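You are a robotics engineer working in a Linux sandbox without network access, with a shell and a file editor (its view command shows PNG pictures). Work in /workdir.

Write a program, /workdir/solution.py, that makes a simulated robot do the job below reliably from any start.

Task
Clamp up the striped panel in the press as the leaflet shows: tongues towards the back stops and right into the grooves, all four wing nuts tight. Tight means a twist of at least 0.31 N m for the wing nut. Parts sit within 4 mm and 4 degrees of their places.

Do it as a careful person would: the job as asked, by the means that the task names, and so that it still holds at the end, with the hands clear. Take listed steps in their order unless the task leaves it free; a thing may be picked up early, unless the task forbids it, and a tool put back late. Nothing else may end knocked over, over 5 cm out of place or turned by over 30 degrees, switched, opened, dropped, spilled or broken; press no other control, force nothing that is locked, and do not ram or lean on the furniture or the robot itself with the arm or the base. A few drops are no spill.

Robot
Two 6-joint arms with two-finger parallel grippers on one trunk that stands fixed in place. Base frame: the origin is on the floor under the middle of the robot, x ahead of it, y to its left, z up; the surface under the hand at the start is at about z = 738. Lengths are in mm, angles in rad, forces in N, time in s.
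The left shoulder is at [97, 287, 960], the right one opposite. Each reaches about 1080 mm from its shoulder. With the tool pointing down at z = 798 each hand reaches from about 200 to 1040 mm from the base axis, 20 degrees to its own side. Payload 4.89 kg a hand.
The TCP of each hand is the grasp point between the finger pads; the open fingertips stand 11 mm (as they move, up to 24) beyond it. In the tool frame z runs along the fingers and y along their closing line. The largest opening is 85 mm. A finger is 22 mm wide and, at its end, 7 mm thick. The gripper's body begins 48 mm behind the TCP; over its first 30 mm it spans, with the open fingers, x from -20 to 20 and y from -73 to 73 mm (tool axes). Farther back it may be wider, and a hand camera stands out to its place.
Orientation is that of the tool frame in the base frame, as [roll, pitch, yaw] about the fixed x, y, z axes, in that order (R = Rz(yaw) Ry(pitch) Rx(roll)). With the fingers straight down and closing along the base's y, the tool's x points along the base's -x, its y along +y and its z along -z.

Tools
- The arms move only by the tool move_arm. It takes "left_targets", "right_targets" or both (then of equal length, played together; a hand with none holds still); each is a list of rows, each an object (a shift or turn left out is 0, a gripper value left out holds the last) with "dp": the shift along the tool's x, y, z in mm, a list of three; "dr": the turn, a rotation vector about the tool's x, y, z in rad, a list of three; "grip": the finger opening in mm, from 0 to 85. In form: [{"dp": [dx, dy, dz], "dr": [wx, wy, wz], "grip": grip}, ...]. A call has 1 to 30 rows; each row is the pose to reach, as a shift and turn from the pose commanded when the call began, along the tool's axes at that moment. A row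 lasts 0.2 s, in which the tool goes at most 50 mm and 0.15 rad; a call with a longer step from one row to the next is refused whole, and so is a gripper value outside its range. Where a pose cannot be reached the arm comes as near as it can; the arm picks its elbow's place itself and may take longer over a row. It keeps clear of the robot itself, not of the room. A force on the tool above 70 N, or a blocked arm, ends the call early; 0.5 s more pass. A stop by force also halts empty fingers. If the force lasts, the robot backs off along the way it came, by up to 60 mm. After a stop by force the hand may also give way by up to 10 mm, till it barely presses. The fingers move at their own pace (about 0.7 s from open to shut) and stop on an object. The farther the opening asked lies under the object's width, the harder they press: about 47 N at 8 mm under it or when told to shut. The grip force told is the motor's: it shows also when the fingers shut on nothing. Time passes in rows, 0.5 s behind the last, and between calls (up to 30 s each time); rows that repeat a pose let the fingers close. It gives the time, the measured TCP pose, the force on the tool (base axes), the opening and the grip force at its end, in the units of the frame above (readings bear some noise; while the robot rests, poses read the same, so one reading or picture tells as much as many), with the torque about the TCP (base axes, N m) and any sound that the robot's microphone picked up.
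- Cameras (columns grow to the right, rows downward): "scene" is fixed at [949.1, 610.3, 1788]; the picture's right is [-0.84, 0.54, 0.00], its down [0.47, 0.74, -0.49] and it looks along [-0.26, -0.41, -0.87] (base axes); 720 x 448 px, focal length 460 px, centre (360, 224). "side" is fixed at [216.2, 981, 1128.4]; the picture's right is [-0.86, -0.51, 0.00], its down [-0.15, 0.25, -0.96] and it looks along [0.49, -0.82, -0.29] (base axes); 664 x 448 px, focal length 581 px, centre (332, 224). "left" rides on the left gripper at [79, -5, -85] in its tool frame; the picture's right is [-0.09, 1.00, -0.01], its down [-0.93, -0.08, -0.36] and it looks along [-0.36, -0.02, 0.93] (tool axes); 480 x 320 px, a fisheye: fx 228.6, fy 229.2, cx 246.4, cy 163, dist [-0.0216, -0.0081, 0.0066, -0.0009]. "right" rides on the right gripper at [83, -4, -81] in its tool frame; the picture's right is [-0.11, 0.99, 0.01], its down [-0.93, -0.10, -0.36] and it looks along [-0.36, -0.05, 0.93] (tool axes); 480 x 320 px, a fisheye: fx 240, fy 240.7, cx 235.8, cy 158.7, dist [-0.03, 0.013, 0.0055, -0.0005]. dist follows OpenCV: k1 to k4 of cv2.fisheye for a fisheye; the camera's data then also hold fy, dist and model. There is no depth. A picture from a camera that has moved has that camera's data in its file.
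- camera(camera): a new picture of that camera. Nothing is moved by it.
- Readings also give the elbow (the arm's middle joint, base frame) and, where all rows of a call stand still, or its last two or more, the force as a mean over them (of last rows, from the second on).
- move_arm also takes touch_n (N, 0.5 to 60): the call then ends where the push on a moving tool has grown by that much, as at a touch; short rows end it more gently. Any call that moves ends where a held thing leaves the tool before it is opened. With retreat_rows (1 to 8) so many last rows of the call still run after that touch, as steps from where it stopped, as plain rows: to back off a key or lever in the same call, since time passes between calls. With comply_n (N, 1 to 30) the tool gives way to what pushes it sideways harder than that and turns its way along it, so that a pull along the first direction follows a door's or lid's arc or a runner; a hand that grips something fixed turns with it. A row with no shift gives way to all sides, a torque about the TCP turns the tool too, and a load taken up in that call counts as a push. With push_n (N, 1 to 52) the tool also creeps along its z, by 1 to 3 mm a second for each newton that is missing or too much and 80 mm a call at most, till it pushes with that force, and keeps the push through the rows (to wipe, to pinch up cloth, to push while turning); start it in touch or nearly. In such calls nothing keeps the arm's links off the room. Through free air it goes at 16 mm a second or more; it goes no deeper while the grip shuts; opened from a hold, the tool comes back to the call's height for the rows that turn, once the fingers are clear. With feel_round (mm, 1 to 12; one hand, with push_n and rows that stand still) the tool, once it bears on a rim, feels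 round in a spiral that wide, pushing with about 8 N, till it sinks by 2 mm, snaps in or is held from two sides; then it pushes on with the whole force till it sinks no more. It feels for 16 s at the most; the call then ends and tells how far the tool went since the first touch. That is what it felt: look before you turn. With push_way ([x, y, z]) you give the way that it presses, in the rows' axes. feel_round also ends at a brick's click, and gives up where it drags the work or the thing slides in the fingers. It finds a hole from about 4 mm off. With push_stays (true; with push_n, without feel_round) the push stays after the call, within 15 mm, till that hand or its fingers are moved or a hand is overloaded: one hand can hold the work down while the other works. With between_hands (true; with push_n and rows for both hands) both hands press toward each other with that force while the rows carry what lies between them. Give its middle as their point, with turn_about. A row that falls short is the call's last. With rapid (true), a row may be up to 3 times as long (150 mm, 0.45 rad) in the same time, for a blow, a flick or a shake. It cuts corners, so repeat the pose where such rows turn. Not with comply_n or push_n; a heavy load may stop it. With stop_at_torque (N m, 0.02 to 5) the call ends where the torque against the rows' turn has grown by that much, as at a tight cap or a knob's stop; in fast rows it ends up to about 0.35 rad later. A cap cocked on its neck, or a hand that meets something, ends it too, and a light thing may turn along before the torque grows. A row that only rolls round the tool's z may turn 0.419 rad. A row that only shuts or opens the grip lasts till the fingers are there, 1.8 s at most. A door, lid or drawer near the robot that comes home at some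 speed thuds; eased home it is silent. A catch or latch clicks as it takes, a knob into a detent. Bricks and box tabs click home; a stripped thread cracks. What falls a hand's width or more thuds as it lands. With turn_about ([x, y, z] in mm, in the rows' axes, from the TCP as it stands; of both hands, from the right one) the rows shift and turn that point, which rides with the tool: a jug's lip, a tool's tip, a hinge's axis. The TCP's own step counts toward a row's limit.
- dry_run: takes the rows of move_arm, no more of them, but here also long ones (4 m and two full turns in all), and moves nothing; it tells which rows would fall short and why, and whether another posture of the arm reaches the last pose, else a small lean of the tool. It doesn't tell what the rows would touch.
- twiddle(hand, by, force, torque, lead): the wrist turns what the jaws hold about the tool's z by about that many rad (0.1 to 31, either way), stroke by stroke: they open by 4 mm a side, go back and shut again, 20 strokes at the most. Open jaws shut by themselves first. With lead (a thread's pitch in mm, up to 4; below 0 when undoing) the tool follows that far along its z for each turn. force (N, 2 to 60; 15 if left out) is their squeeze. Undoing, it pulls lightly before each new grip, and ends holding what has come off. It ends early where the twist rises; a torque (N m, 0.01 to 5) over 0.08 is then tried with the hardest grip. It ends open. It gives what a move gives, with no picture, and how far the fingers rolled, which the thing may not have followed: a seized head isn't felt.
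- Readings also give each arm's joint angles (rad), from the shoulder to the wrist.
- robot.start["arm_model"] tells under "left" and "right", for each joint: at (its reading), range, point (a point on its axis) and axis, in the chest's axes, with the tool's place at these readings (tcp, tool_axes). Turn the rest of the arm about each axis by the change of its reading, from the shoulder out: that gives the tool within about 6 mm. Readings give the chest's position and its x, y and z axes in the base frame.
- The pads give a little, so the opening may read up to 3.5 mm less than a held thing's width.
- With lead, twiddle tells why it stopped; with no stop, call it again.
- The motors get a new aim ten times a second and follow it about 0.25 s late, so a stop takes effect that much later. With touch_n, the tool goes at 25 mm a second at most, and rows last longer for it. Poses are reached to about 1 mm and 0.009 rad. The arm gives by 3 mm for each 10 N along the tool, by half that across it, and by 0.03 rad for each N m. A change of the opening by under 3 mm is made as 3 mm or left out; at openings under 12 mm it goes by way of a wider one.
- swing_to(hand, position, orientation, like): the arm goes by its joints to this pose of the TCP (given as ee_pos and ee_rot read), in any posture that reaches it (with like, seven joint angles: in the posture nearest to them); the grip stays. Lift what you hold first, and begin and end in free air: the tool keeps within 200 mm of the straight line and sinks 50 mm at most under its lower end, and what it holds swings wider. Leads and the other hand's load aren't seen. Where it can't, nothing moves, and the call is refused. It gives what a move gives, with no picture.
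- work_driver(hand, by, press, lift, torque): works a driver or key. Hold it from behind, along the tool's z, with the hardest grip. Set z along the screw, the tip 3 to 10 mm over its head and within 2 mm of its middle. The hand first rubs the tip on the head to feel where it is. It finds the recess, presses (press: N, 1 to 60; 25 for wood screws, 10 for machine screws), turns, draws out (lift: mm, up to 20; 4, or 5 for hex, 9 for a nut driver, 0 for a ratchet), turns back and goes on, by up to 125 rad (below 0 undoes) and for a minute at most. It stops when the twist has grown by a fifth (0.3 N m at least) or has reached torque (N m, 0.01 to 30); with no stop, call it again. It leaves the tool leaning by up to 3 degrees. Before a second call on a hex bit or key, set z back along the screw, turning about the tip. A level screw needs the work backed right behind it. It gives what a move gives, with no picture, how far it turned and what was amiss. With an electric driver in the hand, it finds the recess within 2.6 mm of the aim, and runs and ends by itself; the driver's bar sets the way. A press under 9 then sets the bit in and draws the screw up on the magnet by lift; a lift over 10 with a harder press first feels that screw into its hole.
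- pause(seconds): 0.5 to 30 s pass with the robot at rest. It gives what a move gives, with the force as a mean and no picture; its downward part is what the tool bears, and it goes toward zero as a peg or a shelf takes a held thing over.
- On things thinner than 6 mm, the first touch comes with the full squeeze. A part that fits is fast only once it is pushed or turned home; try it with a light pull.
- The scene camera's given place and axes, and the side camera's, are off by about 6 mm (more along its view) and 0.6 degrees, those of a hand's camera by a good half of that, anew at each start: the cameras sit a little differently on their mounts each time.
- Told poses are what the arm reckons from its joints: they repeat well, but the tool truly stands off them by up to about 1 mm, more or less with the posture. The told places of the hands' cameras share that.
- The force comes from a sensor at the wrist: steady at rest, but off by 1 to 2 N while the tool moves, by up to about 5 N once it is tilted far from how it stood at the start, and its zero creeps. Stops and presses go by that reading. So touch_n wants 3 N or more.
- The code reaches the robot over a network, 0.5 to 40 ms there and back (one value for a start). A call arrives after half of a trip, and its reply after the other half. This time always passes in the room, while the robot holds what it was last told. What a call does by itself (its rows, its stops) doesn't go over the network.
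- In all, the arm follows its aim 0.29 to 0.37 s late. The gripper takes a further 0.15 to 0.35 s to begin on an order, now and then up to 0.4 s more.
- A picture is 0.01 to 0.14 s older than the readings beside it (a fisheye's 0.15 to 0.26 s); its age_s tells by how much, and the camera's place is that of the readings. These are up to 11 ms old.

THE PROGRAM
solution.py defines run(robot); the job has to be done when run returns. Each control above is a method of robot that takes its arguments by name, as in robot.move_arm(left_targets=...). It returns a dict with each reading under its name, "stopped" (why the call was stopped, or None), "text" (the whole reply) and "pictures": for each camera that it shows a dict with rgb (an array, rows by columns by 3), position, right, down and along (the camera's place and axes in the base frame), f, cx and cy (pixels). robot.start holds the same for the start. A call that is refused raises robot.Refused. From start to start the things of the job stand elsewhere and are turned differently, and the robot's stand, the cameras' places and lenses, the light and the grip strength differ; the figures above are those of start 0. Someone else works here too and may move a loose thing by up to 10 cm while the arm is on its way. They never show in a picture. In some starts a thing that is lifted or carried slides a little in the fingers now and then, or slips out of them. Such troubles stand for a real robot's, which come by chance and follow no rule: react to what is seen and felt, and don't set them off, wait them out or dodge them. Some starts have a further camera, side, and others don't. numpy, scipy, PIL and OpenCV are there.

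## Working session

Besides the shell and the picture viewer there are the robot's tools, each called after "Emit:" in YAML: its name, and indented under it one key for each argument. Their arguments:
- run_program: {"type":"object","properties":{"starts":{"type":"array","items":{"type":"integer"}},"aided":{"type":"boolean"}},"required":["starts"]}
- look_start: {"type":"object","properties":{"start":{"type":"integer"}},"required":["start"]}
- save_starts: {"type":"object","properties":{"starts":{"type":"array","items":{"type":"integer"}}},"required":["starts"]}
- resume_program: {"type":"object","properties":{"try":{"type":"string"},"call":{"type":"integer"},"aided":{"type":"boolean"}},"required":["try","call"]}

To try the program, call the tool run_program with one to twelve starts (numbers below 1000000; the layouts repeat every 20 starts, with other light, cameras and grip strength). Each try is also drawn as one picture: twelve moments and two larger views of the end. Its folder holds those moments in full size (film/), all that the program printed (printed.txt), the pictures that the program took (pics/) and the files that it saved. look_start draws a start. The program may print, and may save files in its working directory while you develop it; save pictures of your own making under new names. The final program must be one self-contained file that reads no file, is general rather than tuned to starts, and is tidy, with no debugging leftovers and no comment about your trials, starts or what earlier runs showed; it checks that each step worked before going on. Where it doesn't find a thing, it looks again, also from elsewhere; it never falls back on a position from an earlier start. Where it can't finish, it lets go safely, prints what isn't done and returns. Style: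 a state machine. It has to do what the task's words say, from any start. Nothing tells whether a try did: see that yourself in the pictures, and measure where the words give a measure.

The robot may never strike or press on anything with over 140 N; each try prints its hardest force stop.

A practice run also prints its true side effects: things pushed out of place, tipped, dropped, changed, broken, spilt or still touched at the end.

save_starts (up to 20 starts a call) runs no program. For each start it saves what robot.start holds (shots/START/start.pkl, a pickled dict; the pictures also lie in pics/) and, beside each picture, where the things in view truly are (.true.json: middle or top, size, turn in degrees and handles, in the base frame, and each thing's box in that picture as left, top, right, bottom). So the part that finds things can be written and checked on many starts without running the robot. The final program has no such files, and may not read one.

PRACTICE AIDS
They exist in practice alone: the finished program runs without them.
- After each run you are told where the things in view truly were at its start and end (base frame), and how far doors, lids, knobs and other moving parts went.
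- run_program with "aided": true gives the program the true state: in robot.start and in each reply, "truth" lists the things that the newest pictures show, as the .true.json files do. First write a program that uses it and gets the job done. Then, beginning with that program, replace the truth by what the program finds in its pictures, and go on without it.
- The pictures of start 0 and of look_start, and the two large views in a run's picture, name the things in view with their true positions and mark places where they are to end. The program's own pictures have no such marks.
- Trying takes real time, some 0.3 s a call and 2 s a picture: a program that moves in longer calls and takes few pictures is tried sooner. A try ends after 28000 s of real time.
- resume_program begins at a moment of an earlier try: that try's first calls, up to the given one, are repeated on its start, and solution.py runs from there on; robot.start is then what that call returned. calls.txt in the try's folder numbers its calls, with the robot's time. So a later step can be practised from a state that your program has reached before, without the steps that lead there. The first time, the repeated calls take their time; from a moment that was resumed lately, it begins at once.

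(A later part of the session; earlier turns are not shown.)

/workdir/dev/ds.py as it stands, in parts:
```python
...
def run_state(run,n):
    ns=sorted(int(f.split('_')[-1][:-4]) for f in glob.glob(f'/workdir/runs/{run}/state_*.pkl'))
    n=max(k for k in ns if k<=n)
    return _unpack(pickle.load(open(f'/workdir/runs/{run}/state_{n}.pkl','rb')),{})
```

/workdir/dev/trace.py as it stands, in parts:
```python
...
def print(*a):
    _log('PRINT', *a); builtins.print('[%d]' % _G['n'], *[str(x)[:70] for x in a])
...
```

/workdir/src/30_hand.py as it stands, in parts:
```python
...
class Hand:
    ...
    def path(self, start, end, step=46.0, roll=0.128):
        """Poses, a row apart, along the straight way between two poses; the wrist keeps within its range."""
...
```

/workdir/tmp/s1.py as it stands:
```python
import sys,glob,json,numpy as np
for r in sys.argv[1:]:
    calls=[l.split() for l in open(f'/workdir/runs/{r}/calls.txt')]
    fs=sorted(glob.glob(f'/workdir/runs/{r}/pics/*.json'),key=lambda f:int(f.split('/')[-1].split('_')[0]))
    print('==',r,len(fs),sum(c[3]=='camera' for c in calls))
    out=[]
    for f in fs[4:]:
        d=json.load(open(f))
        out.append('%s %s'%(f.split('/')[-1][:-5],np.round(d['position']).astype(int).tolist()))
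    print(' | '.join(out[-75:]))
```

Emit:
run_program:
  starts: [133,134,135,136,137,138,139,140,141,142,143,144]

```text
start 133: the program ran to its end; ended at 1682 s after 870 calls; force stops 0; side effects: none; picture: runs/037_start133/film.png
truly, at the start (base frame, mm): grooved pine stave middle [656.0, 511.0, 743.0], turned 168.0 degrees; walnut stave middle [704.0, 319.0, 743.0], turned -167.0 degrees; middle pine stave middle [712.0, 251.0, 743.0], turned 7.0 degrees; walnut stave middle [717.0, 175.0, 743.0], turned 10.0 degrees; tongued pine stave middle [703.0, 386.0, 743.0], turned -170.0 degrees; red clamp bar middle [695.0, -162.0, 744.0], turned 6.0 degrees; red clamp bar middle [662.0, -294.0, 744.0], turned -151.0 degrees; wing nut middle [829.0, -379.0, 744.0], turned 19.0 degrees; wing nut middle [860.0, -259.0, 744.0], turned -106.0 degrees; wing nut middle [763.0, -438.0, 744.0], turned 17.0 degrees; wing nut middle [790.0, -498.0, 744.0], turned -177.0 degrees
truly, at the end (base frame, mm): grooved pine stave middle [811.0, 5.0, 779.0], turned -81.0 degrees; walnut stave middle [782.0, 1.0, 779.0], turned -81.0 degrees; middle pine stave middle [750.0, -5.0, 779.0], turned -81.0 degrees; walnut stave middle [718.0, -10.0, 779.0], turned -81.0 degrees; tongued pine stave middle [685.0, -14.0, 779.0], turned -81.0 degrees; red clamp bar middle [729.0, 74.0, 801.0], turned 9.0 degrees; red clamp bar middle [754.0, -87.0, 801.0], turned -171.0 degrees; wing nut middle [616.0, 57.0, 823.0], turned 46.0 degrees; wing nut middle [843.0, 93.0, 823.0], turned -73.0 degrees; wing nut middle [868.0, -68.0, 823.0], turned 177.0 degrees; wing nut middle [641.0, -104.0, 823.0], turned -38.0 degrees
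Trouble: the nut slipped out of the fingers.
The panel is clamped up.

start 134: the program ran to its end; ended at 1601 s after 841 calls; force stops 0; side effects: none; picture: runs/037_start134/film.png
truly, at the start (base frame, mm): grooved pine stave middle [897.0, 491.0, 751.0], turned 160.0 degrees; walnut stave middle [905.0, 393.0, 751.0], turned 156.0 degrees; middle pine stave middle [894.0, 258.0, 751.0], turned 155.0 degrees; walnut stave middle [792.0, 216.0, 751.0], turned -19.0 degrees; tongued pine stave middle [766.0, 148.0, 751.0], turned 171.0 degrees; red clamp bar middle [578.0, -177.0, 752.0], turned -9.0 degrees; red clamp bar middle [662.0, -257.0, 752.0], turned -18.0 degrees; wing nut middle [406.0, -297.0, 752.0], turned 121.0 degrees; wing nut middle [479.0, -232.0, 752.0], turned 12.0 degrees; wing nut middle [425.0, -414.0, 752.0], turned 76.0 degrees; wing nut middle [486.0, -400.0, 752.0], turned 109.0 degrees
truly, at the end (base frame, mm): grooved pine stave middle [790.0, -32.0, 785.0], turned -101.0 degrees; walnut stave middle [705.0, -15.0, 785.0], turned -101.0 degrees; middle pine stave middle [734.0, -21.0, 785.0], turned -101.0 degrees; walnut stave middle [763.0, -27.0, 785.0], turned -101.0 degrees; tongued pine stave middle [676.0, -9.0, 785.0], turned -101.0 degrees; red clamp bar middle [712.0, -93.0, 804.0], turned 168.0 degrees; red clamp bar middle [741.0, 53.0, 804.0], turned -11.0 degrees; wing nut middle [639.0, 74.0, 825.0], turned 34.0 degrees; wing nut middle [845.0, 33.0, 825.0], turned 126.0 degrees; wing nut middle [610.0, -72.0, 825.0], turned 116.0 degrees; wing nut middle [816.0, -113.0, 825.0], turned 87.0 degrees
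The panel is clamped up.

start 135: the program ran to its end; ended at 2106 s after 1120 calls; force stops 0; side effects: none; picture: runs/037_start135/film.png
truly, at the start (base frame, mm): grooved pine stave middle [810.0, 441.0, 748.0], turned 169.0 degrees; walnut stave middle [668.0, 203.0, 748.0], turned -177.0 degrees; middle pine stave middle [745.0, 266.0, 748.0], turned 0.0 degrees; walnut stave middle [844.0, 326.0, 748.0], turned 0.0 degrees; tongued pine stave middle [732.0, 546.0, 748.0], turned -22.0 degrees; red clamp bar middle [637.0, -164.0, 749.0], turned 5.0 degrees; red clamp bar middle [643.0, -232.0, 749.0], turned 2.0 degrees; wing nut middle [553.0, -319.0, 750.0], turned 25.0 degrees; wing nut middle [745.0, -303.0, 750.0], turned -62.0 degrees; wing nut middle [702.0, -367.0, 750.0], turned -87.0 degrees; wing nut middle [859.0, -339.0, 750.0], turned -9.0 degrees
truly, at the end (base frame, mm): grooved pine stave middle [785.0, -5.0, 787.0], turned -94.0 degrees; walnut stave middle [754.0, -2.0, 787.0], turned -94.0 degrees; middle pine stave middle [720.0, 0.0, 787.0], turned -94.0 degrees; walnut stave middle [686.0, 2.0, 787.0], turned -94.0 degrees; tongued pine stave middle [652.0, 6.0, 787.0], turned -94.0 degrees; red clamp bar middle [706.0, -84.0, 809.0], turned -4.0 degrees; red clamp bar middle [719.0, 86.0, 809.0], turned -4.0 degrees; wing nut middle [839.0, 77.0, 833.0], turned 90.0 degrees; wing nut middle [598.0, 95.0, 833.0], turned 175.0 degrees; wing nut middle [826.0, -94.0, 833.0], turned -41.0 degrees; wing nut middle [585.0, -75.0, 833.0], turned 168.0 degrees
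Trouble: the nut slipped out of the fingers.
Trouble: the nut slipped out of the fingers.
Trouble: the nut has another width than it seemed to have.
Trouble: the nut has another width than it seemed to have.
Trouble: the nut has another width than it seemed to have.
Trouble: the nut has another width than it seemed to have.
The panel is clamped up.

start 136: the program ran to its end; ended at 1980 s after 988 calls; force stops 0; side effects: none; picture: runs/037_start136/film.png
truly, at the start (base frame, mm): grooved pine stave middle [533.0, -524.0, 751.0], turned 2.0 degrees; walnut stave middle [833.0, 110.0, 751.0], turned -16.0 degrees; middle pine stave middle [536.0, -196.0, 751.0], turned 110.0 degrees; walnut stave middle [906.0, 292.0, 751.0], turned -19.0 degrees; tongued pine stave middle [816.0, 395.0, 751.0], turned 177.0 degrees; red clamp bar middle [885.0, 182.0, 752.0], turned 163.0 degrees; red clamp bar middle [961.0, 455.0, 752.0], turned 1.0 degrees; wing nut middle [687.0, -349.0, 753.0], turned -95.0 degrees; wing nut middle [877.0, -287.0, 753.0], turned -68.0 degrees; wing nut middle [588.0, -391.0, 753.0], turned 26.0 degrees; wing nut middle [749.0, -482.0, 753.0], turned -46.0 degrees
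truly, at the end (base frame, mm): grooved pine stave middle [837.0, -56.0, 786.0], turned -105.0 degrees; walnut stave middle [751.0, -33.0, 786.0], turned -105.0 degrees; middle pine stave middle [780.0, -41.0, 786.0], turned -105.0 degrees; walnut stave middle [810.0, -49.0, 786.0], turned -105.0 degrees; tongued pine stave middle [721.0, -25.0, 786.0], turned -105.0 degrees; red clamp bar middle [792.0, 35.0, 806.0], turned 166.0 degrees; red clamp bar middle [753.0, -113.0, 806.0], turned -15.0 degrees; wing nut middle [898.0, 8.0, 827.0], turned 151.0 degrees; wing nut middle [859.0, -141.0, 827.0], turned 109.0 degrees; wing nut middle [688.0, 62.0, 827.0], turned -141.0 degrees; wing nut middle [649.0, -86.0, 827.0], turned 124.0 degrees
Trouble: the nut is not where it was seen.
The panel is clamped up.

start 137: the program ran to its end; ended at 1698 s after 883 calls; force stops 0; side effects: none; picture: runs/037_start137/film.png
truly, at the start (base frame, mm): grooved pine stave middle [666.0, 466.0, 752.0], turned -179.0 degrees; walnut stave middle [539.0, -267.0, 752.0], turned -67.0 degrees; middle pine stave middle [744.0, -116.0, 752.0], turned -167.0 degrees; walnut stave middle [694.0, 410.0, 752.0], turned 2.0 degrees; tongued pine stave middle [604.0, 597.0, 752.0], turned 172.0 degrees; red clamp bar middle [664.0, 332.0, 753.0], turned -1.0 degrees; red clamp bar middle [739.0, 268.0, 753.0], turned -172.0 degrees; wing nut middle [733.0, -229.0, 753.0], turned -90.0 degrees; wing nut middle [844.0, -180.0, 753.0], turned -9.0 degrees; wing nut middle [650.0, -215.0, 753.0], turned -97.0 degrees; wing nut middle [882.0, -286.0, 753.0], turned -71.0 degrees
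truly, at the end (base frame, mm): grooved pine stave middle [774.0, 82.0, 790.0], turned -81.0 degrees; walnut stave middle [743.0, 77.0, 790.0], turned -81.0 degrees; middle pine stave middle [710.0, 72.0, 790.0], turned -81.0 degrees; walnut stave middle [676.0, 67.0, 789.0], turned -81.0 degrees; tongued pine stave middle [643.0, 62.0, 789.0], turned -81.0 degrees; red clamp bar middle [688.0, 154.0, 812.0], turned 9.0 degrees; red clamp bar middle [714.0, -14.0, 812.0], turned -171.0 degrees; wing nut middle [571.0, 136.0, 835.0], turned 59.0 degrees; wing nut middle [833.0, 5.0, 835.0], turned -29.0 degrees; wing nut middle [807.0, 172.0, 835.0], turned 132.0 degrees; wing nut middle [597.0, -31.0, 835.0], turned 11.0 degrees
The panel is clamped up.

start 138: the program ran to its end; ended at 2067 s after 1004 calls; force stops 0; side effects: none; picture: runs/037_start138/film.png
truly, at the start (base frame, mm): grooved pine stave middle [731.0, 427.0, 748.0], turned -169.0 degrees; walnut stave middle [753.0, 330.0, 748.0], turned 173.0 degrees; middle pine stave middle [693.0, 277.0, 748.0], turned 168.0 degrees; walnut stave middle [704.0, 605.0, 748.0], turned -180.0 degrees; tongued pine stave middle [573.0, -369.0, 748.0], turned -7.0 degrees; red clamp bar middle [660.0, -54.0, 749.0], turned -5.0 degrees; red clamp bar middle [692.0, 491.0, 749.0], turned -173.0 degrees; wing nut middle [642.0, -140.0, 749.0], turned -59.0 degrees; wing nut middle [684.0, -227.0, 749.0], turned -144.0 degrees; wing nut middle [636.0, -291.0, 749.0], turned 96.0 degrees; wing nut middle [870.0, -196.0, 749.0], turned -82.0 degrees
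truly, at the end (base frame, mm): grooved pine stave middle [769.0, 89.0, 783.0], turned -96.0 degrees; walnut stave middle [740.0, 92.0, 783.0], turned -96.0 degrees; middle pine stave middle [709.0, 95.0, 783.0], turned -96.0 degrees; walnut stave middle [678.0, 99.0, 783.0], turned -96.0 degrees; tongued pine stave middle [646.0, 103.0, 783.0], turned -96.0 degrees; red clamp bar middle [710.0, 174.0, 803.0], turned -6.0 degrees; red clamp bar middle [694.0, 19.0, 804.0], turned 174.0 degrees; wing nut middle [583.0, 30.0, 825.0], turned -93.0 degrees; wing nut middle [821.0, 163.0, 826.0], turned -34.0 degrees; wing nut middle [599.0, 186.0, 825.0], turned 54.0 degrees; wing nut middle [804.0, 6.0, 826.0], turned -13.0 degrees
Trouble: the nut is not where it was seen.
The panel is clamped up.

start 139: the program ran to its end; ended at 1668 s after 896 calls; force stops 0; side effects: none; picture: runs/037_start139/film.png
truly, at the start (base frame, mm): grooved pine stave middle [604.0, 234.0, 747.0], turned -168.0 degrees; walnut stave middle [691.0, -127.0, 747.0], turned 12.0 degrees; middle pine stave middle [619.0, 563.0, 747.0], turned 8.0 degrees; walnut stave middle [644.0, 321.0, 747.0], turned -174.0 degrees; tongued pine stave middle [711.0, 390.0, 747.0], turned 0.0 degrees; red clamp bar middle [721.0, 489.0, 748.0], turned 173.0 degrees; red clamp bar middle [703.0, -237.0, 748.0], turned -7.0 degrees; wing nut middle [606.0, -268.0, 748.0], turned -165.0 degrees; wing nut middle [694.0, -280.0, 748.0], turned -25.0 degrees; wing nut middle [676.0, -358.0, 748.0], turned 24.0 degrees; wing nut middle [767.0, -432.0, 748.0], turned 60.0 degrees
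truly, at the end (base frame, mm): grooved pine stave middle [769.0, 52.0, 783.0], turned -82.0 degrees; walnut stave middle [739.0, 48.0, 783.0], turned -82.0 degrees; middle pine stave middle [707.0, 44.0, 783.0], turned -82.0 degrees; walnut stave middle [675.0, 39.0, 783.0], turned -82.0 degrees; tongued pine stave middle [643.0, 35.0, 783.0], turned -82.0 degrees; red clamp bar middle [687.0, 123.0, 804.0], turned -171.0 degrees; red clamp bar middle [712.0, -38.0, 804.0], turned 8.0 degrees; wing nut middle [801.0, 139.0, 827.0], turned 97.0 degrees; wing nut middle [574.0, 106.0, 827.0], turned 179.0 degrees; wing nut middle [825.0, -21.0, 827.0], turned -27.0 degrees; wing nut middle [598.0, -55.0, 827.0], turned 5.0 degrees
Trouble: the nut slipped out of the fingers.
The panel is clamped up.

start 140: the program ran to its end; ended at 1546 s after 824 calls; force stops 0; side effects: none; picture: runs/037_start140/film.png
truly, at the start (base frame, mm): grooved pine stave middle [692.0, 204.0, 748.0], turned 175.0 degrees; walnut stave middle [534.0, -286.0, 748.0], turned -4.0 degrees; middle pine stave middle [783.0, 538.0, 748.0], turned -24.0 degrees; walnut stave middle [732.0, 463.0, 748.0], turned 164.0 degrees; tongued pine stave middle [634.0, 355.0, 748.0], turned -11.0 degrees; red clamp bar middle [644.0, -177.0, 749.0], turned -7.0 degrees; red clamp bar middle [670.0, 272.0, 749.0], turned 179.0 degrees; wing nut middle [728.0, -245.0, 749.0], turned 10.0 degrees; wing nut middle [859.0, -242.0, 749.0], turned -13.0 degrees; wing nut middle [567.0, -435.0, 749.0], turned 44.0 degrees; wing nut middle [793.0, -541.0, 749.0], turned 90.0 degrees
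truly, at the end (base frame, mm): grooved pine stave middle [762.0, 4.0, 785.0], turned -89.0 degrees; walnut stave middle [732.0, 4.0, 785.0], turned -89.0 degrees; middle pine stave middle [699.0, 3.0, 785.0], turned -89.0 degrees; walnut stave middle [666.0, 3.0, 785.0], turned -89.0 degrees; tongued pine stave middle [634.0, 3.0, 785.0], turned -89.0 degrees; red clamp bar middle [692.0, -79.0, 806.0], turned 1.0 degrees; red clamp bar middle [689.0, 85.0, 806.0], turned -179.0 degrees; wing nut middle [806.0, 87.0, 829.0], turned 174.0 degrees; wing nut middle [808.0, -77.0, 829.0], turned 152.0 degrees; wing nut middle [575.0, 84.0, 829.0], turned 59.0 degrees; wing nut middle [577.0, -80.0, 829.0], turned 150.0 degrees
The panel is clamped up.

start 141: the program ran to its end; ended at 1762 s after 912 calls; force stops 0; side effects: none; picture: runs/037_start141/film.png
truly, at the start (base frame, mm): grooved pine stave middle [848.0, 297.0, 755.0], turned 165.0 degrees; walnut stave middle [757.0, -154.0, 755.0], turned -3.0 degrees; middle pine stave middle [779.0, 409.0, 755.0], turned -25.0 degrees; walnut stave middle [631.0, -296.0, 755.0], turned 177.0 degrees; tongued pine stave middle [850.0, 150.0, 755.0], turned -19.0 degrees; red clamp bar middle [806.0, 237.0, 756.0], turned -4.0 degrees; red clamp bar middle [826.0, 518.0, 756.0], turned -11.0 degrees; wing nut middle [655.0, -374.0, 756.0], turned 142.0 degrees; wing nut middle [862.0, -358.0, 756.0], turned 40.0 degrees; wing nut middle [561.0, -388.0, 756.0], turned 103.0 degrees; wing nut middle [700.0, -450.0, 756.0], turned 137.0 degrees
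truly, at the end (base frame, mm): grooved pine stave middle [856.0, -23.0, 790.0], turned -101.0 degrees; walnut stave middle [828.0, -18.0, 790.0], turned -101.0 degrees; middle pine stave middle [797.0, -12.0, 790.0], turned -101.0 degrees; walnut stave middle [766.0, -6.0, 790.0], turned -101.0 degrees; tongued pine stave middle [736.0, 0.0, 790.0], turned -101.0 degrees; red clamp bar middle [804.0, 66.0, 810.0], turned -11.0 degrees; red clamp bar middle [775.0, -86.0, 810.0], turned -11.0 degrees; wing nut middle [912.0, 46.0, 832.0], turned 164.0 degrees; wing nut middle [884.0, -107.0, 832.0], turned 166.0 degrees; wing nut middle [696.0, 86.0, 832.0], turned 141.0 degrees; wing nut middle [667.0, -67.0, 832.0], turned 165.0 degrees
The panel is clamped up.

start 142: the program ran to its end; ended at 1578 s after 844 calls; force stops 0; side effects: none; picture: runs/037_start142/film.png
truly, at the start (base frame, mm): grooved pine stave middle [812.0, -209.0, 752.0], turned 9.0 degrees; walnut stave middle [711.0, 487.0, 752.0], turned 164.0 degrees; middle pine stave middle [733.0, 344.0, 752.0], turned -2.0 degrees; walnut stave middle [776.0, 596.0, 752.0], turned 5.0 degrees; tongued pine stave middle [773.0, -90.0, 752.0], turned 179.0 degrees; red clamp bar middle [746.0, 289.0, 753.0], turned -2.0 degrees; red clamp bar middle [635.0, 405.0, 753.0], turned 1.0 degrees; wing nut middle [679.0, -300.0, 754.0], turned -66.0 degrees; wing nut middle [757.0, -268.0, 754.0], turned -23.0 degrees; wing nut middle [627.0, -234.0, 754.0], turned -18.0 degrees; wing nut middle [796.0, -358.0, 754.0], turned -176.0 degrees
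truly, at the end (base frame, mm): grooved pine stave middle [793.0, 71.0, 791.0], turned -92.0 degrees; walnut stave middle [761.0, 72.0, 791.0], turned -92.0 degrees; middle pine stave middle [727.0, 74.0, 791.0], turned -92.0 degrees; walnut stave middle [693.0, 75.0, 791.0], turned -92.0 degrees; tongued pine stave middle [658.0, 76.0, 791.0], turned -92.0 degrees; red clamp bar middle [722.0, 160.0, 813.0], turned -2.0 degrees; red clamp bar middle [716.0, -11.0, 813.0], turned -2.0 degrees; wing nut middle [601.0, 164.0, 837.0], turned -145.0 degrees; wing nut middle [837.0, -16.0, 837.0], turned -22.0 degrees; wing nut middle [843.0, 155.0, 837.0], turned -65.0 degrees; wing nut middle [595.0, -8.0, 837.0], turned -129.0 degrees
The panel is clamped up.

start 143: the program ran to its end; ended at 1765 s after 945 calls; force stops 0; side effects: none; picture: runs/037_start143/film.png
truly, at the start (base frame, mm): grooved pine stave middle [619.0, 132.0, 746.0], turned -7.0 degrees; walnut stave middle [594.0, -355.0, 746.0], turned 0.0 degrees; middle pine stave middle [743.0, 246.0, 746.0], turned 172.0 degrees; walnut stave middle [684.0, 180.0, 746.0], turned -10.0 degrees; tongued pine stave middle [600.0, -277.0, 746.0], turned 4.0 degrees; red clamp bar middle [645.0, 517.0, 747.0], turned 4.0 degrees; red clamp bar middle [691.0, 346.0, 747.0], turned 171.0 degrees; wing nut middle [655.0, -482.0, 747.0], turned -98.0 degrees; wing nut middle [820.0, -318.0, 747.0], turned 91.0 degrees; wing nut middle [478.0, -497.0, 747.0], turned -48.0 degrees; wing nut middle [778.0, -442.0, 747.0], turned -43.0 degrees; panel leaflet middle [963.0, -99.0, 862.0], turned -91.0 degrees
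truly, at the end (base frame, mm): grooved pine stave middle [749.0, -99.0, 784.0], turned -95.0 degrees; walnut stave middle [718.0, -96.0, 784.0], turned -95.0 degrees; middle pine stave middle [684.0, -93.0, 784.0], turned -95.0 degrees; walnut stave middle [650.0, -90.0, 784.0], turned -95.0 degrees; tongued pine stave middle [615.0, -88.0, 784.0], turned -95.0 degrees; red clamp bar middle [668.0, -178.0, 806.0], turned -4.0 degrees; red clamp bar middle [682.0, -8.0, 806.0], turned 176.0 degrees; wing nut middle [789.0, -187.0, 830.0], turned 135.0 degrees; wing nut middle [563.0, 1.0, 830.0], turned -133.0 degrees; wing nut middle [802.0, -18.0, 830.0], turned 143.0 degrees; wing nut middle [549.0, -168.0, 830.0], turned 9.0 degrees
The panel is clamped up.

start 144: the program ran to its end; ended at 1653 s after 866 calls; force stops 0; side effects: none; picture: runs/037_start144/film.png
truly, at the start (base frame, mm): grooved pine stave middle [690.0, 349.0, 753.0], turned -159.0 degrees; walnut stave middle [709.0, 442.0, 753.0], turned 33.0 degrees; middle pine stave middle [678.0, 192.0, 753.0], turned 12.0 degrees; walnut stave middle [510.0, 460.0, 753.0], turned -167.0 degrees; tongued pine stave middle [714.0, 276.0, 753.0], turned -168.0 degrees; red clamp bar middle [831.0, -128.0, 754.0], turned 10.0 degrees; red clamp bar middle [861.0, -229.0, 754.0], turned 4.0 degrees; wing nut middle [656.0, -219.0, 754.0], turned -172.0 degrees; wing nut middle [1049.0, -227.0, 754.0], turned 168.0 degrees; wing nut middle [720.0, -463.0, 754.0], turned 1.0 degrees; wing nut middle [974.0, -287.0, 754.0], turned 78.0 degrees
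truly, at the end (base frame, mm): grooved pine stave middle [851.0, 34.0, 787.0], turned -76.0 degrees; walnut stave middle [823.0, 27.0, 787.0], turned -76.0 degrees; middle pine stave middle [793.0, 20.0, 787.0], turned -76.0 degrees; walnut stave middle [764.0, 12.0, 787.0], turned -76.0 degrees; tongued pine stave middle [734.0, 5.0, 787.0], turned -76.0 degrees; red clamp bar middle [767.0, 93.0, 807.0], turned 14.0 degrees; red clamp bar middle [804.0, -56.0, 807.0], turned 14.0 degrees; wing nut middle [873.0, 119.0, 829.0], turned 131.0 degrees; wing nut middle [700.0, -83.0, 828.0], turned -90.0 degrees; wing nut middle [662.0, 67.0, 828.0], turned -141.0 degrees; wing nut middle [910.0, -30.0, 829.0], turned -20.0 degrees
The panel is clamped up.
```

```bash
cd /workdir; diff -r bak/src_035 src | grep -c '^[<>]'; diff bak/src_035/40_grasps.py src/40_grasps.py;  cat > tmp/s2.py <<'E'
import sys; sys.path.insert(0,'/workdir/dev')
from ds import *
for run in sorted(glob.glob('/workdir/runs/03[145]_start*')):
    r=run.split('/')[-1]
    j=run_state(r,10**6)
    j=j if not isinstance(j,list) else j[0]
    t=np.array([s.turned/np.pi for s in j.screws])
    print(r,'s%.3f'%j.press.scale,t,np.array([s.twist for s in j.screws]),'mean',t.reshape(2,2).mean(1))
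E
python3 tmp/s2.py; sed -i 's/out\[-75:\]/out[-130:]/' tmp/s1.py; python3 tmp/s1.py 037_start135
```

```text
18
12a13
>         self.shifts = 0
031_start82 s1.070 [9.27 9.92 9.18 9.87] [1.35 1.31 1.56 1.22] mean [9.6  9.53]
031_start83 s1.059 [12.21 12.77 12.49 12.2 ] [1.27 1.53 1.21 1.33] mean [12.49 12.35]
031_start84 s0.958 [10.03 10.79 10.31 10.23] [1.27 1.21 1.27 1.24] mean [10.41 10.27]
031_start85 s1.044 [ 9.43 10.17  9.77  9.86] [1.31 1.36 1.27 1.3 ] mean [9.8  9.81]
031_start86 s0.935 [9.1  9.88 9.16 9.67] [1.27 1.29 1.21 1.38] mean [9.49 9.42]
031_start87 s1.047 [7. 7. 7. 0.] [0. 0. 0. 0.] mean [7.  3.5]
031_start88 s0.956 [11.39 12.28 11.74 11.99] [1.21 1.23 1.26 1.28] mean [11.84 11.87]
031_start89 s1.000 [10.03 10.81 10.09 10.7 ] [1.27 1.29 1.31 1.42] mean [10.42 10.4 ]
034_start100 s1.018 [8.94 9.77 9.12 9.11] [1.28 1.45 1.27 1.26] mean [9.35 9.11]
034_start101 s0.969 [10.72 11.72 11.08 11.07] [1.25 1.24 1.72 1.23] mean [11.22 11.08]
034_start102 s1.070 [0. 0. 0. 0.] [0. 0. 0. 0.] mean [0. 0.]
034_start103 s1.061 [12.16 12.79 12.11 12.92] [1.4  1.67 1.33 1.23] mean [12.48 12.51]
034_start104 s0.955 [10.23 10.99 10.23 10.78] [1.6  1.31 1.24 1.32] mean [10.61 10.51]
034_start105 s1.043 [ 9.75 10.03  9.66 10.15] [1.21 1.57 1.42 1.97] mean [9.89 9.9 ]
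034_start106 s0.937 [9.2  8.99 9.21 9.06] [1.26 1.23 1.75 1.21] mean [9.1  9.13]
034_start107 s1.048 [12.8  12.83 12.79 12.75] [1.34 1.56 1.28 1.25] mean [12.81 12.77]
034_start108 s0.957 [11.57 12.19 11.81 11.95] [1.31 1.24 1.39 1.3 ] mean [11.88 11.88]
034_start109 s1.001 [10.29 10.08 10.15 10.22] [1.24 1.25 1.3  1.35] mean [10.19 10.19]
035_start110 s1.026 [12.35 13.05 12.15 12.95] [1.84 1.35 1.28 1.25] mean [12.7  12.55]
035_start111 s0.935 [11.44 11.98 11.53 12.16] [1.22 1.29 1.31 1.5 ] mean [11.71 11.84]
035_start112 s1.028 [10.13 10.94 10.12 10.87] [1.24 1.38 1.21 1.47] mean [10.53 10.5 ]
035_start113 s1.015 [9.04 9.68 9.1  9.41] [1.31 1.31 1.33 1.41] mean [9.36 9.25]
035_start114 s0.927 [9.27 9.87 9.46 9.36] [1.26 1.62 1.26 1.23] mean [9.57 9.41]
035_start115 s1.064 [ 9.12 10.12  9.28  9.81] [1.5  1.32 1.25 1.3 ] mean [9.62 9.54]
035_start116 s0.956 [12.29 12.83 12.33 12.27] [1.36 1.66 1.2  1.26] mean [12.56 12.3 ]
035_start117 s1.055 [10.08 10.78 10.06 10.73] [1.22 1.62 1.2  1.46] mean [10.43 10.39]
035_start118 s0.979 [12.75 13.69 13.08 13.2 ] [1.28 1.25 1.35 1.27] mean [13.22 13.14]
035_start119 s1.014 [ 9.75 10.82 10.04 10.19] [1.22 1.41 1.21 1.42] mean [10.28 10.12]
035_start122 s1.070 [9.11 9.79 9.08 9.69] [1.32 1.93 1.35 1.22] mean [9.45 9.38]
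== 037_start135 224 220
412_right [783, -378, 878] | 415_right [783, -378, 849] | 420_right [529, 50, 957] | 474_right [705, -450, 937] | 477_right [705, -451, 879] | 481_right [705, -451, 849] | 488_right [730, 134, 1007] | 491_left [686, 243, 1151] | 493_left [706, 474, 1150] | 495_left [464, 474, 1173] | 497_left [432, 194, 1180] | 500_right [679, -247, 1151] | 502_right [699, -477, 1151] | 504_right [457, -477, 1174] | 506_right [426, -197, 1182] | 509_right [714, -464, 938] | 511_right [703, -377, 953] | 513_right [742, -301, 938] | 516_right [814, -429, 924] | 519_right [814, -433, 863] | 522_right [814, -433, 833] | 533_left [392, -50, 935] | 535_left [411, 21, 950] | 537_left [465, 84, 935] | 540_right [346, 5, 937] | 543_right [345, 8, 880] | 546_right [345, 8, 849] | 550_right [746, -110, 957] | 608_right [779, -325, 938] | 611_right [778, -324, 879] | 614_right [778, -325, 849] | 620_right [730, 134, 1007] | 624_left [685, 243, 1152] | 626_left [706, 473, 1152] | 628_left [464, 474, 1173] | 630_left [432, 194, 1180] | 633_right [679, -248, 1152] | 635_right [699, -478, 1152] | 637_right [457, -478, 1174] | 639_right [427, -197, 1183] | 641_right [845, -389, 937] | 643_right [825, -304, 952] | 645_right [854, -224, 937] | 647_right [883, -192, 893] | 650_right [882, -191, 833] | 653_right [883, -189, 804] | 660_right [731, 134, 1008] | 663_left [685, 244, 1152] | 665_left [706, 474, 1152] | 667_left [464, 474, 1173] | 669_left [432, 194, 1180] | 672_right [680, -248, 1151] | 674_right [699, -478, 1152] | 676_right [458, -478, 1175] | 678_right [426, -198, 1183] | 680_right [839, -391, 938] | 682_right [819, -306, 953] | 685_right [848, -226, 938] | 687_right [871, -192, 894] | 690_right [868, -190, 834] | 693_right [868, -189, 804] | 699_right [731, 135, 1008]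 | 702_left [685, 243, 1152] | 704_left [706, 473, 1152] | 706_left [464, 473, 1173] | 708_left [432, 194, 1180] | 711_right [680, -247, 1152] | 713_right [700, -477, 1152] | 715_right [457, -478, 1175] | 717_right [427, -198, 1183] | 720_right [835, -391, 938] | 722_right [815, -306, 953] | 724_right [844, -226, 938] | 726_right [863, -191, 894] | 729_right [860, -190, 834] | 732_right [860, -189, 804] | 738_right [731, 134, 1008] | 742_left [686, 244, 1151] | 744_left [706, 474, 1152] | 746_left [464, 474, 1173] | 748_left [433, 193, 1179] | 751_right [680, -248, 1152] | 753_right [700, -478, 1152] | 755_right [458, -478, 1175] | 757_right [426, -198, 1183] | 760_right [830, -393, 938] | 762_right [810, -308, 953] | 764_right [839, -228, 938] | 766_right [852, -193, 895] | 769_right [850, -192, 834] | 772_right [850, -190, 805] | 778_right [731, 134, 1008] | 781_left [686, 244, 1151] | 783_left [706, 474, 1152] | 785_left [463, 474, 1172] | 787_left [433, 194, 1179] | 791_right [679, -247, 1151] | 793_right [698, -478, 1151] | 795_right [456, -477, 1174] | 797_right [426, -196, 1181] | 800_right [711, -114, 1012] | 802_right [717, -34, 1013] | 804_right [723, 40, 1013] | 806_right [699, 105, 1013] | 809_left [625, 54, 1159] | 811_left [766, 375, 1114] | 813_left [604, 584, 1102] | 815_left [402, 373, 1114] | 817_left [423, 53, 1113] | 820_right [617, -58, 1162] | 822_right [758, -377, 1113] | 824_right [596, -588, 1102] | 826_right [395, -377, 1116] | 828_right [415, -57, 1117] | 830_right [830, -386, 937] | 832_right [808, -301, 952] | 834_right [838, -221, 938] | 836_right [841, -184, 893] | 839_right [842, -183, 833] | 842_right [842, -183, 804] | 853_left [392, -52, 935] | 855_left [412, 18, 950] | 857_left [466, 80, 935] | 859_left [355, 10, 934] | 862_left [354,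 9, 876] | 865_left [354, 9, 846] | 869_left [522, -40, 955] | 925_left [722, 127, 1006] | 1059_left [723, 128, 1005] | 1187_right [732, 134, 1008]
```

```bash
cd /workdir && cat > tmp/s3.py <<'E'
import cv2,numpy as np
ks=[641,643,645,647,650,653,687,690,693,726,729,732,766,769,772,836,839,842]
ims=[]
for k in ks:
    im=cv2.imread(f'/workdir/runs/037_start135/pics/{k}_right.png')[110:300,150:350]
    im=cv2.resize(im,None,fx=1.25,fy=1.25,interpolation=cv2.INTER_CUBIC)
    cv2.putText(im,str(k),(3,14),0,0.5,(0,255,255),1); ims.append(im)
cv2.imwrite('/workdir/tmp/a3.png',np.vstack([np.hstack(ims[i:i+6]) for i in range(0,18,6)]))
E
python3 tmp/s3.py
```

```text
(no output)
```

View /workdir/tmp/a3.png

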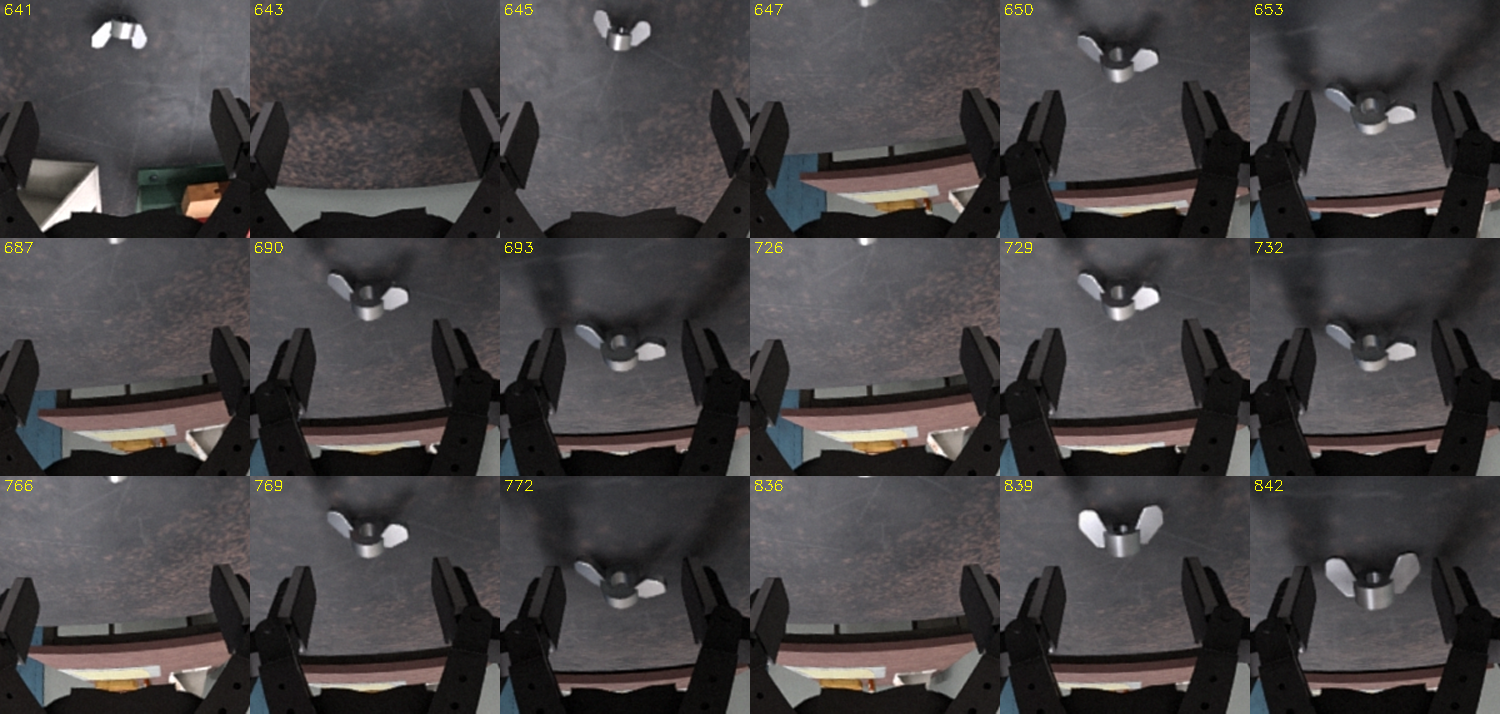

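```bash
cd /workdir && python3 - <<'E'
import glob
r='037_start135'
calls=[l.split() for l in open(f'/workdir/runs/{r}/calls.txt')]
cams=[c[0] for c in calls if c[3]=='camera']
fs=sorted(glob.glob(f'/workdir/runs/{r}/pics/*.json'),key=lambda f:int(f.split('/')[-1].split('_')[0]))[4:]
for c,f in zip(cams,fs):
    if 610<int(f.split('/')[-1].split('_')[0])<662: print(c,f.split('/')[-1])
E
cat dev/trace.py; cat tmp/chaos.py
```

```text
557 611_right.json
560 614_right.json
566 620_right.json
569 624_left.json
571 626_left.json
573 628_left.json
575 630_left.json
578 633_right.json
580 635_right.json
582 637_right.json
584 639_right.json
586 641_right.json
588 643_right.json
590 645_right.json
592 647_right.json
595 650_right.json
598 653_right.json
604 660_right.json


# ---- development tracing
import sys, pickle, time, traceback, builtins
np.set_printoptions(precision=2, suppress=True, linewidth=220)
_L = open('trace.txt', 'w'); _G = {'t': 0, 'n': 0, 'job': None, 'views': []}
def _log(*a):
    builtins.print('%4d %6.1f' % (_G['n'], _G['t']), *a, file=_L, flush=True)
def print(*a):
    _log('PRINT', *a); builtins.print('[%d]' % _G['n'], *[str(x)[:70] for x in a])
def _rel(p):
    j = _G['job']
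    return np.asarray(p) if not (j and j.press) else (np.asarray(p) - j.press.place) @ j.press.axes
class _Robot:
    def __init__(s, r): s.r = r; s.start = r.start; s.Refused = r.Refused
    def __getattr__(s, k):
        def f(**kw):
            o = getattr(s.r, k)(**kw); _G['n'] += 1; _G['t'] = o.get('time', _G['t'])
            ex = [l for l in o['text'].split('\n') if l and not l.startswith(('time', 'left_', 'right_', 'chest'))]
            if k != 'camera':
                h = 'left' if 'left_targets' in kw or kw.get('hand') == 'left' else 'right'
                _log('   .', h[0], len(kw.get(h + '_targets', ())), {a: b for a, b in kw.items() if 'targets' not in a} or '', _rel(o[h + '_ee_pos']), 'F', np.array(o[h + '_force']), 'Tz', o[h + '_ft_torque'][2], 'gap', o[h + '_finger_gap'], ' '.join(e[:110] for e in ex if not e.startswith(('stops so far', 'left joints', 'right joints'))))
            return o
        return f
def _wrap(cls, name, after=None, before=None):
    f = getattr(cls, name)
    @functools.wraps(f)
    def g(self, *a, **k):
        if before: before(self, *a, **k)
        r = f(self, *a, **k)
        if after: _log(name, after(self, r, *a, **k))
        return r
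    setattr(cls, name, g)
def _b(b): return '%s %.1f' % (_rel(b.place), np.degrees(b.yaw))
def _snap(name):
    def f(j):
        _log('STATE', name)
        rb = j.robot
        for o in (j, *j.hands): o.robot = None
        try: pickle.dump(_pack(j), open('state_%d.pkl' % _G['n'], 'wb'))
        finally:
            for o in (j, *j.hands): o.robot = rb
    return f
_SH = {k: v for k, v in globals().items() if isinstance(v, Shape)}
def _pack(o, memo=None):
    memo = {} if memo is None else memo
    if isinstance(o, Shape): return {'@shape': [k for k, v in _SH.items() if v is o][0]}
    if isinstance(o, (list, tuple)): return [_pack(x, memo) for x in o]
    if type(o).__name__ in ('Job', 'Hand', 'Body', 'Part', 'Screw', 'Grasp'):
        if id(o) not in memo:
            memo[id(o)] = d = {'@cls': type(o).__name__}; d.update({k: _pack(v, memo) for k, v in vars(o).items()})
        return memo[id(o)]
    return o
def _unpack(o, memo):
    if isinstance(o, list): return [_unpack(x, memo) for x in o]
    if isinstance(o, dict) and '@shape' in o: return _SH[o['@shape']]
    if isinstance(o, dict) and '@cls' in o:
        if id(o) not in memo:
            memo[id(o)] = x = object.__new__(globals()[o['@cls']]); vars(x).update({k: _unpack(v, memo) for k, v in o.items() if k != '@cls'})
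        return memo[id(o)]
    return o
for _n in 'find_bearings sort_staves sort_nuts lay_stave push_home lay_bar start_nut run_down tighten recover withdraw check_work'.split():
    if hasattr(Job, _n): _wrap(Job, _n, before=_snap(_n))
_wrap(Bench, 'calibrate', lambda s, r, h: (h.name, h.press.place, round(np.degrees(h.press.yaw), 2), round(h.press.scale * 260, 1), h.mount * [1, 1, 1, 1e3, 1e3, 1e3]))
_wrap(Bench, 'survey', lambda s, r, *a: '; '.join(p.kind + ' ' + _b(p.body) for p in s.loose))
_wrap(Bench, 'inspect_stave', lambda s, r, p: (p.kind, p.tongued, p.inspected, p.grooved, _b(p.body)))
_wrap(Bench, 'best_grasp', lambda s, r, p, c: '%s %s %s room %.1f' % (p.kind, r[0] and r[0].name, r[1] and '%s %s play %.1f' % (r[1].offset, r[1].axes[:, 2], r[1].opening - r[1].width), r[2]))
_wrap(Bench, 'sight_load', lambda s, r, h, *a: '%s %s %s slid %s mrad %s' % (h.part.kind, r, h.load.place, h.load.place - _G['lp'], (1e3 * rotvec(h.load.axes @ _G['la'].T)).round()), lambda s, h, *a: _G.update(la=h.load.axes, lp=h.load.place))
_wrap(Bench, 'lower', lambda s, r, *a, **k: round(r, 2))
_wrap(Job, 'stroke', lambda s, r, h, sc, *a, **k: '%s adv %.2f half turns %.2f twist %.2f' % (sc.name, r, sc.turned / PI, sc.twist))
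_wrap(Job, 'check_panel', lambda s, r, *a: np.round(s.misfits, 1).tolist())
_wrap(Bench, 'search_panel', lambda s, r: [_b(p.body) for p in r])
Job.PATIENCE = 8
def _wf(name, fmt):
    f = globals()[name]
    def g(*a, **k):
        r = f(*a, **k)
        if sys._getframe(1).f_code.co_name not in ('find_sticks', 'find_nuts'): _log('  ', name, fmt(r, *a))
        return r
    globals()[name] = g
_wf('best_fit', lambda r, g, *a: '%s sup %.2f moved %s' % (_b(r[0]), r[1], g[0].local(r[0].place)))
_wf('identify_nut', lambda r, *a: '%s tilt %.0f share %.2f' % (_b(r[0]), np.degrees(r[0].tilt), r[1]))
_wf('tongue_sign', lambda r, *a: (a[2], round(r, 2)))
_wf('groove_sign', lambda r, *a: (a[2], round(r, 2)))
_look = Hand.look
def _look2(h):
    v = _look(h); _G['views'].append(dict(n=_G['n'], hand=h.name, place=h.place, axes=h.axes, gap=h.gap, view={**vars(v), 'rgb': v.rgb.astype(np.uint8), 'usable': np.packbits(v.usable)})); return v
Hand.look = _look2
def run(robot):
    rb = _Robot(robot); job = Job(rb)
    try:
        if '_RESUME' in globals():
            _G['n'], state, first = pickle.loads(_RESUME); old = _unpack(state, {})
            for new, h in zip(job.hands, old.hands): vars(h).update({k: v for k, v in vars(new).items() if k not in vars(h)})
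            vars(job).update(vars(old))
            for o in (job, *job.hands): o.robot = rb
            def once():
                del job.find_bearings
                return globals()[first](job) if first in globals() else getattr(job, first)
            job.find_bearings = once
        _G['job'] = job
        job.run()
    except Exception:
        _log(traceback.format_exc()); builtins.print(traceback.format_exc()[-600:])
    finally:
        pickle.dump(_G['views'], open('views.pkl', 'wb'))

# drops a carried nut at a random point over the press; skips the running down so that many drops fit in one try
_C = {'left': DROPS, 'rng': np.random.default_rng(SEED), 'truth': []}
Job.PATIENCE = 25
_bring = Bench.bring
def _bring2(s, hand, target, height):
    if hand.part.kind in KINDS and _C['left'] > 0:
        _C['left'] -= 1
        place, axes = tool_pose(hand.load, target); end = hand.within_reach(place + UP * (height + 12), axes)
        s.park(s.left if hand is s.right else s.right)
        st = [(hand.aim, hand.aim_axes), *s.route(hand, end, hand.gap), end]
        poses = [p for a, b in zip(st, st[1:]) for p in hand.path(a, b)] + [end] * 2
        over = [i for i, p in enumerate(poses) if abs(s.press.local(p[0])[:2]).max() < SPAN]
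        k = max(_C['rng'].choice(over) - 2, 0)
        if k > 3: hand.play(poses[:k - 3]); poses = poses[k - 3:]; k = 3
        rows = [{"dp": ((p - hand.aim) @ hand.aim_axes).tolist(), "dr": rotvec(hand.aim_axes.T @ a).tolist()} for p, a in poses[:k + 5]]
        rows[k]['grip'] = hand.gap + 8
        hand.note(hand.robot.move_arm(**{f"{hand.name}_targets": rows})); hand.aim, hand.aim_axes = poses[:k + 5][-1]
        hand.part = hand.load = None
        raise Mishap("DROP")
    return _bring(s, hand, target, height)
Bench.bring = _bring2
_ga = _Robot.__getattr__
def _ga2(s, k):
    f = _ga(s, k)
    def g(**kw):
        o = f(**kw)
        if k == 'camera': _C['truth'] += o.get('truth') or []
        return o
    return g
_Robot.__getattr__ = _ga2
def _tr(s, r, *a):
    U = []
    for t in _C['truth']:
        if any(k in t['name'].replace('walnut', 'WAL').split() or (k == 'walnut' and k in t['name']) for k in KINDS) and not any(np.linalg.norm(np.subtract(t['centre'], u['centre'])) < 6 for u in U): U.append(t)
    return 'TRUTH ' + '; '.join('%s y%d t%s' % (_rel(t['centre']).round(), t['yaw'], t.get('tilt')) for t in U)
_wrap(Bench, 'survey', _tr, lambda *a: _C['truth'].clear())
if 'nut' in KINDS: Job.run_down = lambda s: s.withdraw
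```

```bash
cd /workdir && cat > solution.py <<'E'
import numpy as np
def run(robot):
    def show(tag,o):
        c=robot.camera(camera='right')
        print(tag,o['right_finger_gap'],o['right_force'],[ (t['centre'],t.get('yaw'),t.get('tilt')) for t in c.get('truth',[]) if 'wing' in t['name']])
    show('start',robot.start)
    for g in (44,40,0):
        o=robot.move_arm(right_targets=[{'grip':g},{}]); show(g,o)
    o=robot.move_arm(right_targets=[{'dp':[0,0,-10]},{'dp':[0,0,-20]},{'dp':[0,0,-20]},{'dp':[0,0,-20]}]); show('up',o)
E
```

```text
(no output)
```

Emit:
resume_program:
  try: "037_start135"
  call: 598
  aided: true

```text
start 135: the program ran to its end; ended at 1107 s after 9 calls; force stops 0; side effects: pp nut4 is still touched; picture: runs/038_start135/film.png
truly, at the start (base frame, mm): grooved pine stave middle [810.0, 441.0, 748.0], turned 169.0 degrees; walnut stave middle [668.0, 203.0, 748.0], turned -177.0 degrees; middle pine stave middle [745.0, 266.0, 748.0], turned 0.0 degrees; walnut stave middle [844.0, 326.0, 748.0], turned 0.0 degrees; tongued pine stave middle [732.0, 546.0, 748.0], turned -22.0 degrees; red clamp bar middle [637.0, -164.0, 749.0], turned 5.0 degrees; red clamp bar middle [643.0, -232.0, 749.0], turned 2.0 degrees; wing nut middle [553.0, -319.0, 750.0], turned 25.0 degrees; wing nut middle [745.0, -303.0, 750.0], turned -62.0 degrees; wing nut middle [702.0, -367.0, 750.0], turned -87.0 degrees; wing nut middle [859.0, -339.0, 750.0], turned -9.0 degrees
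truly, at the end (base frame, mm): grooved pine stave middle [785.0, -5.0, 787.0], turned -94.0 degrees; walnut stave middle [754.0, -2.0, 787.0], turned -94.0 degrees; middle pine stave middle [720.0, 0.0, 787.0], turned -94.0 degrees; walnut stave middle [686.0, 3.0, 787.0], turned -94.0 degrees; tongued pine stave middle [651.0, 6.0, 787.0], turned -94.0 degrees; red clamp bar middle [706.0, -84.0, 809.0], turned -5.0 degrees; red clamp bar middle [719.0, 87.0, 809.0], turned -4.0 degrees; wing nut middle [839.0, 77.0, 834.0], turned 137.0 degrees; wing nut middle [598.0, 95.0, 834.0], turned 4.0 degrees; wing nut middle [826.0, -94.0, 834.0], turned -21.0 degrees; wing nut middle [845.0, -298.0, 764.0], turned -10.0 degrees; panel leaflet middle [998.0, 42.0, 866.0], turned -96.0 degrees
start 59.3 [-1.0, -1.0, -1.4] [([839.0, 77.0, 834.0], 137.0, 0), ([598.0, 95.0, 834.0], 4.0, 0), ([826.0, -94.0, 834.0], -21.0, 0), ([848.0, -305.0, 747.0], -16.0, 90)]
44 44.5 [-0.9, -0.8, -1.3] [([839.0, 77.0, 834.0], 137.0, 0), ([598.0, 95.0, 834.0], 4.0, 0), ([826.0, -94.0, 834.0], -21.0, 0), ([848.0, -306.0, 747.0], -16.0, 90)]
40 38.8 [-0.2, -0.4, 4.5] [([839.0, 77.0, 834.0], 137.0, 0), ([598.0, 95.0, 834.0], 4.0, 0), ([826.0, -94.0, 834.0], -21.0, 0), ([847.0, -305.0, 750.0], -14.0, 99)]
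0 31.2 [0.1, -1.4, 8.8] [([839.0, 77.0, 834.0], 137.0, 0), ([598.0, 95.0, 834.0], 4.0, 0), ([826.0, -94.0, 834.0], -21.0, 0), ([844.0, -306.0, 753.0], -10.0, 112)]
up 31.2 [-1.0, -0.1, -2.9] [([839.0, 77.0, 834.0], 137.0, 0), ([598.0, 95.0, 834.0], 4.0, 0), ([826.0, -94.0, 834.0], -21.0, 0), ([845.0, -298.0, 764.0], -10.0, 112)]
```

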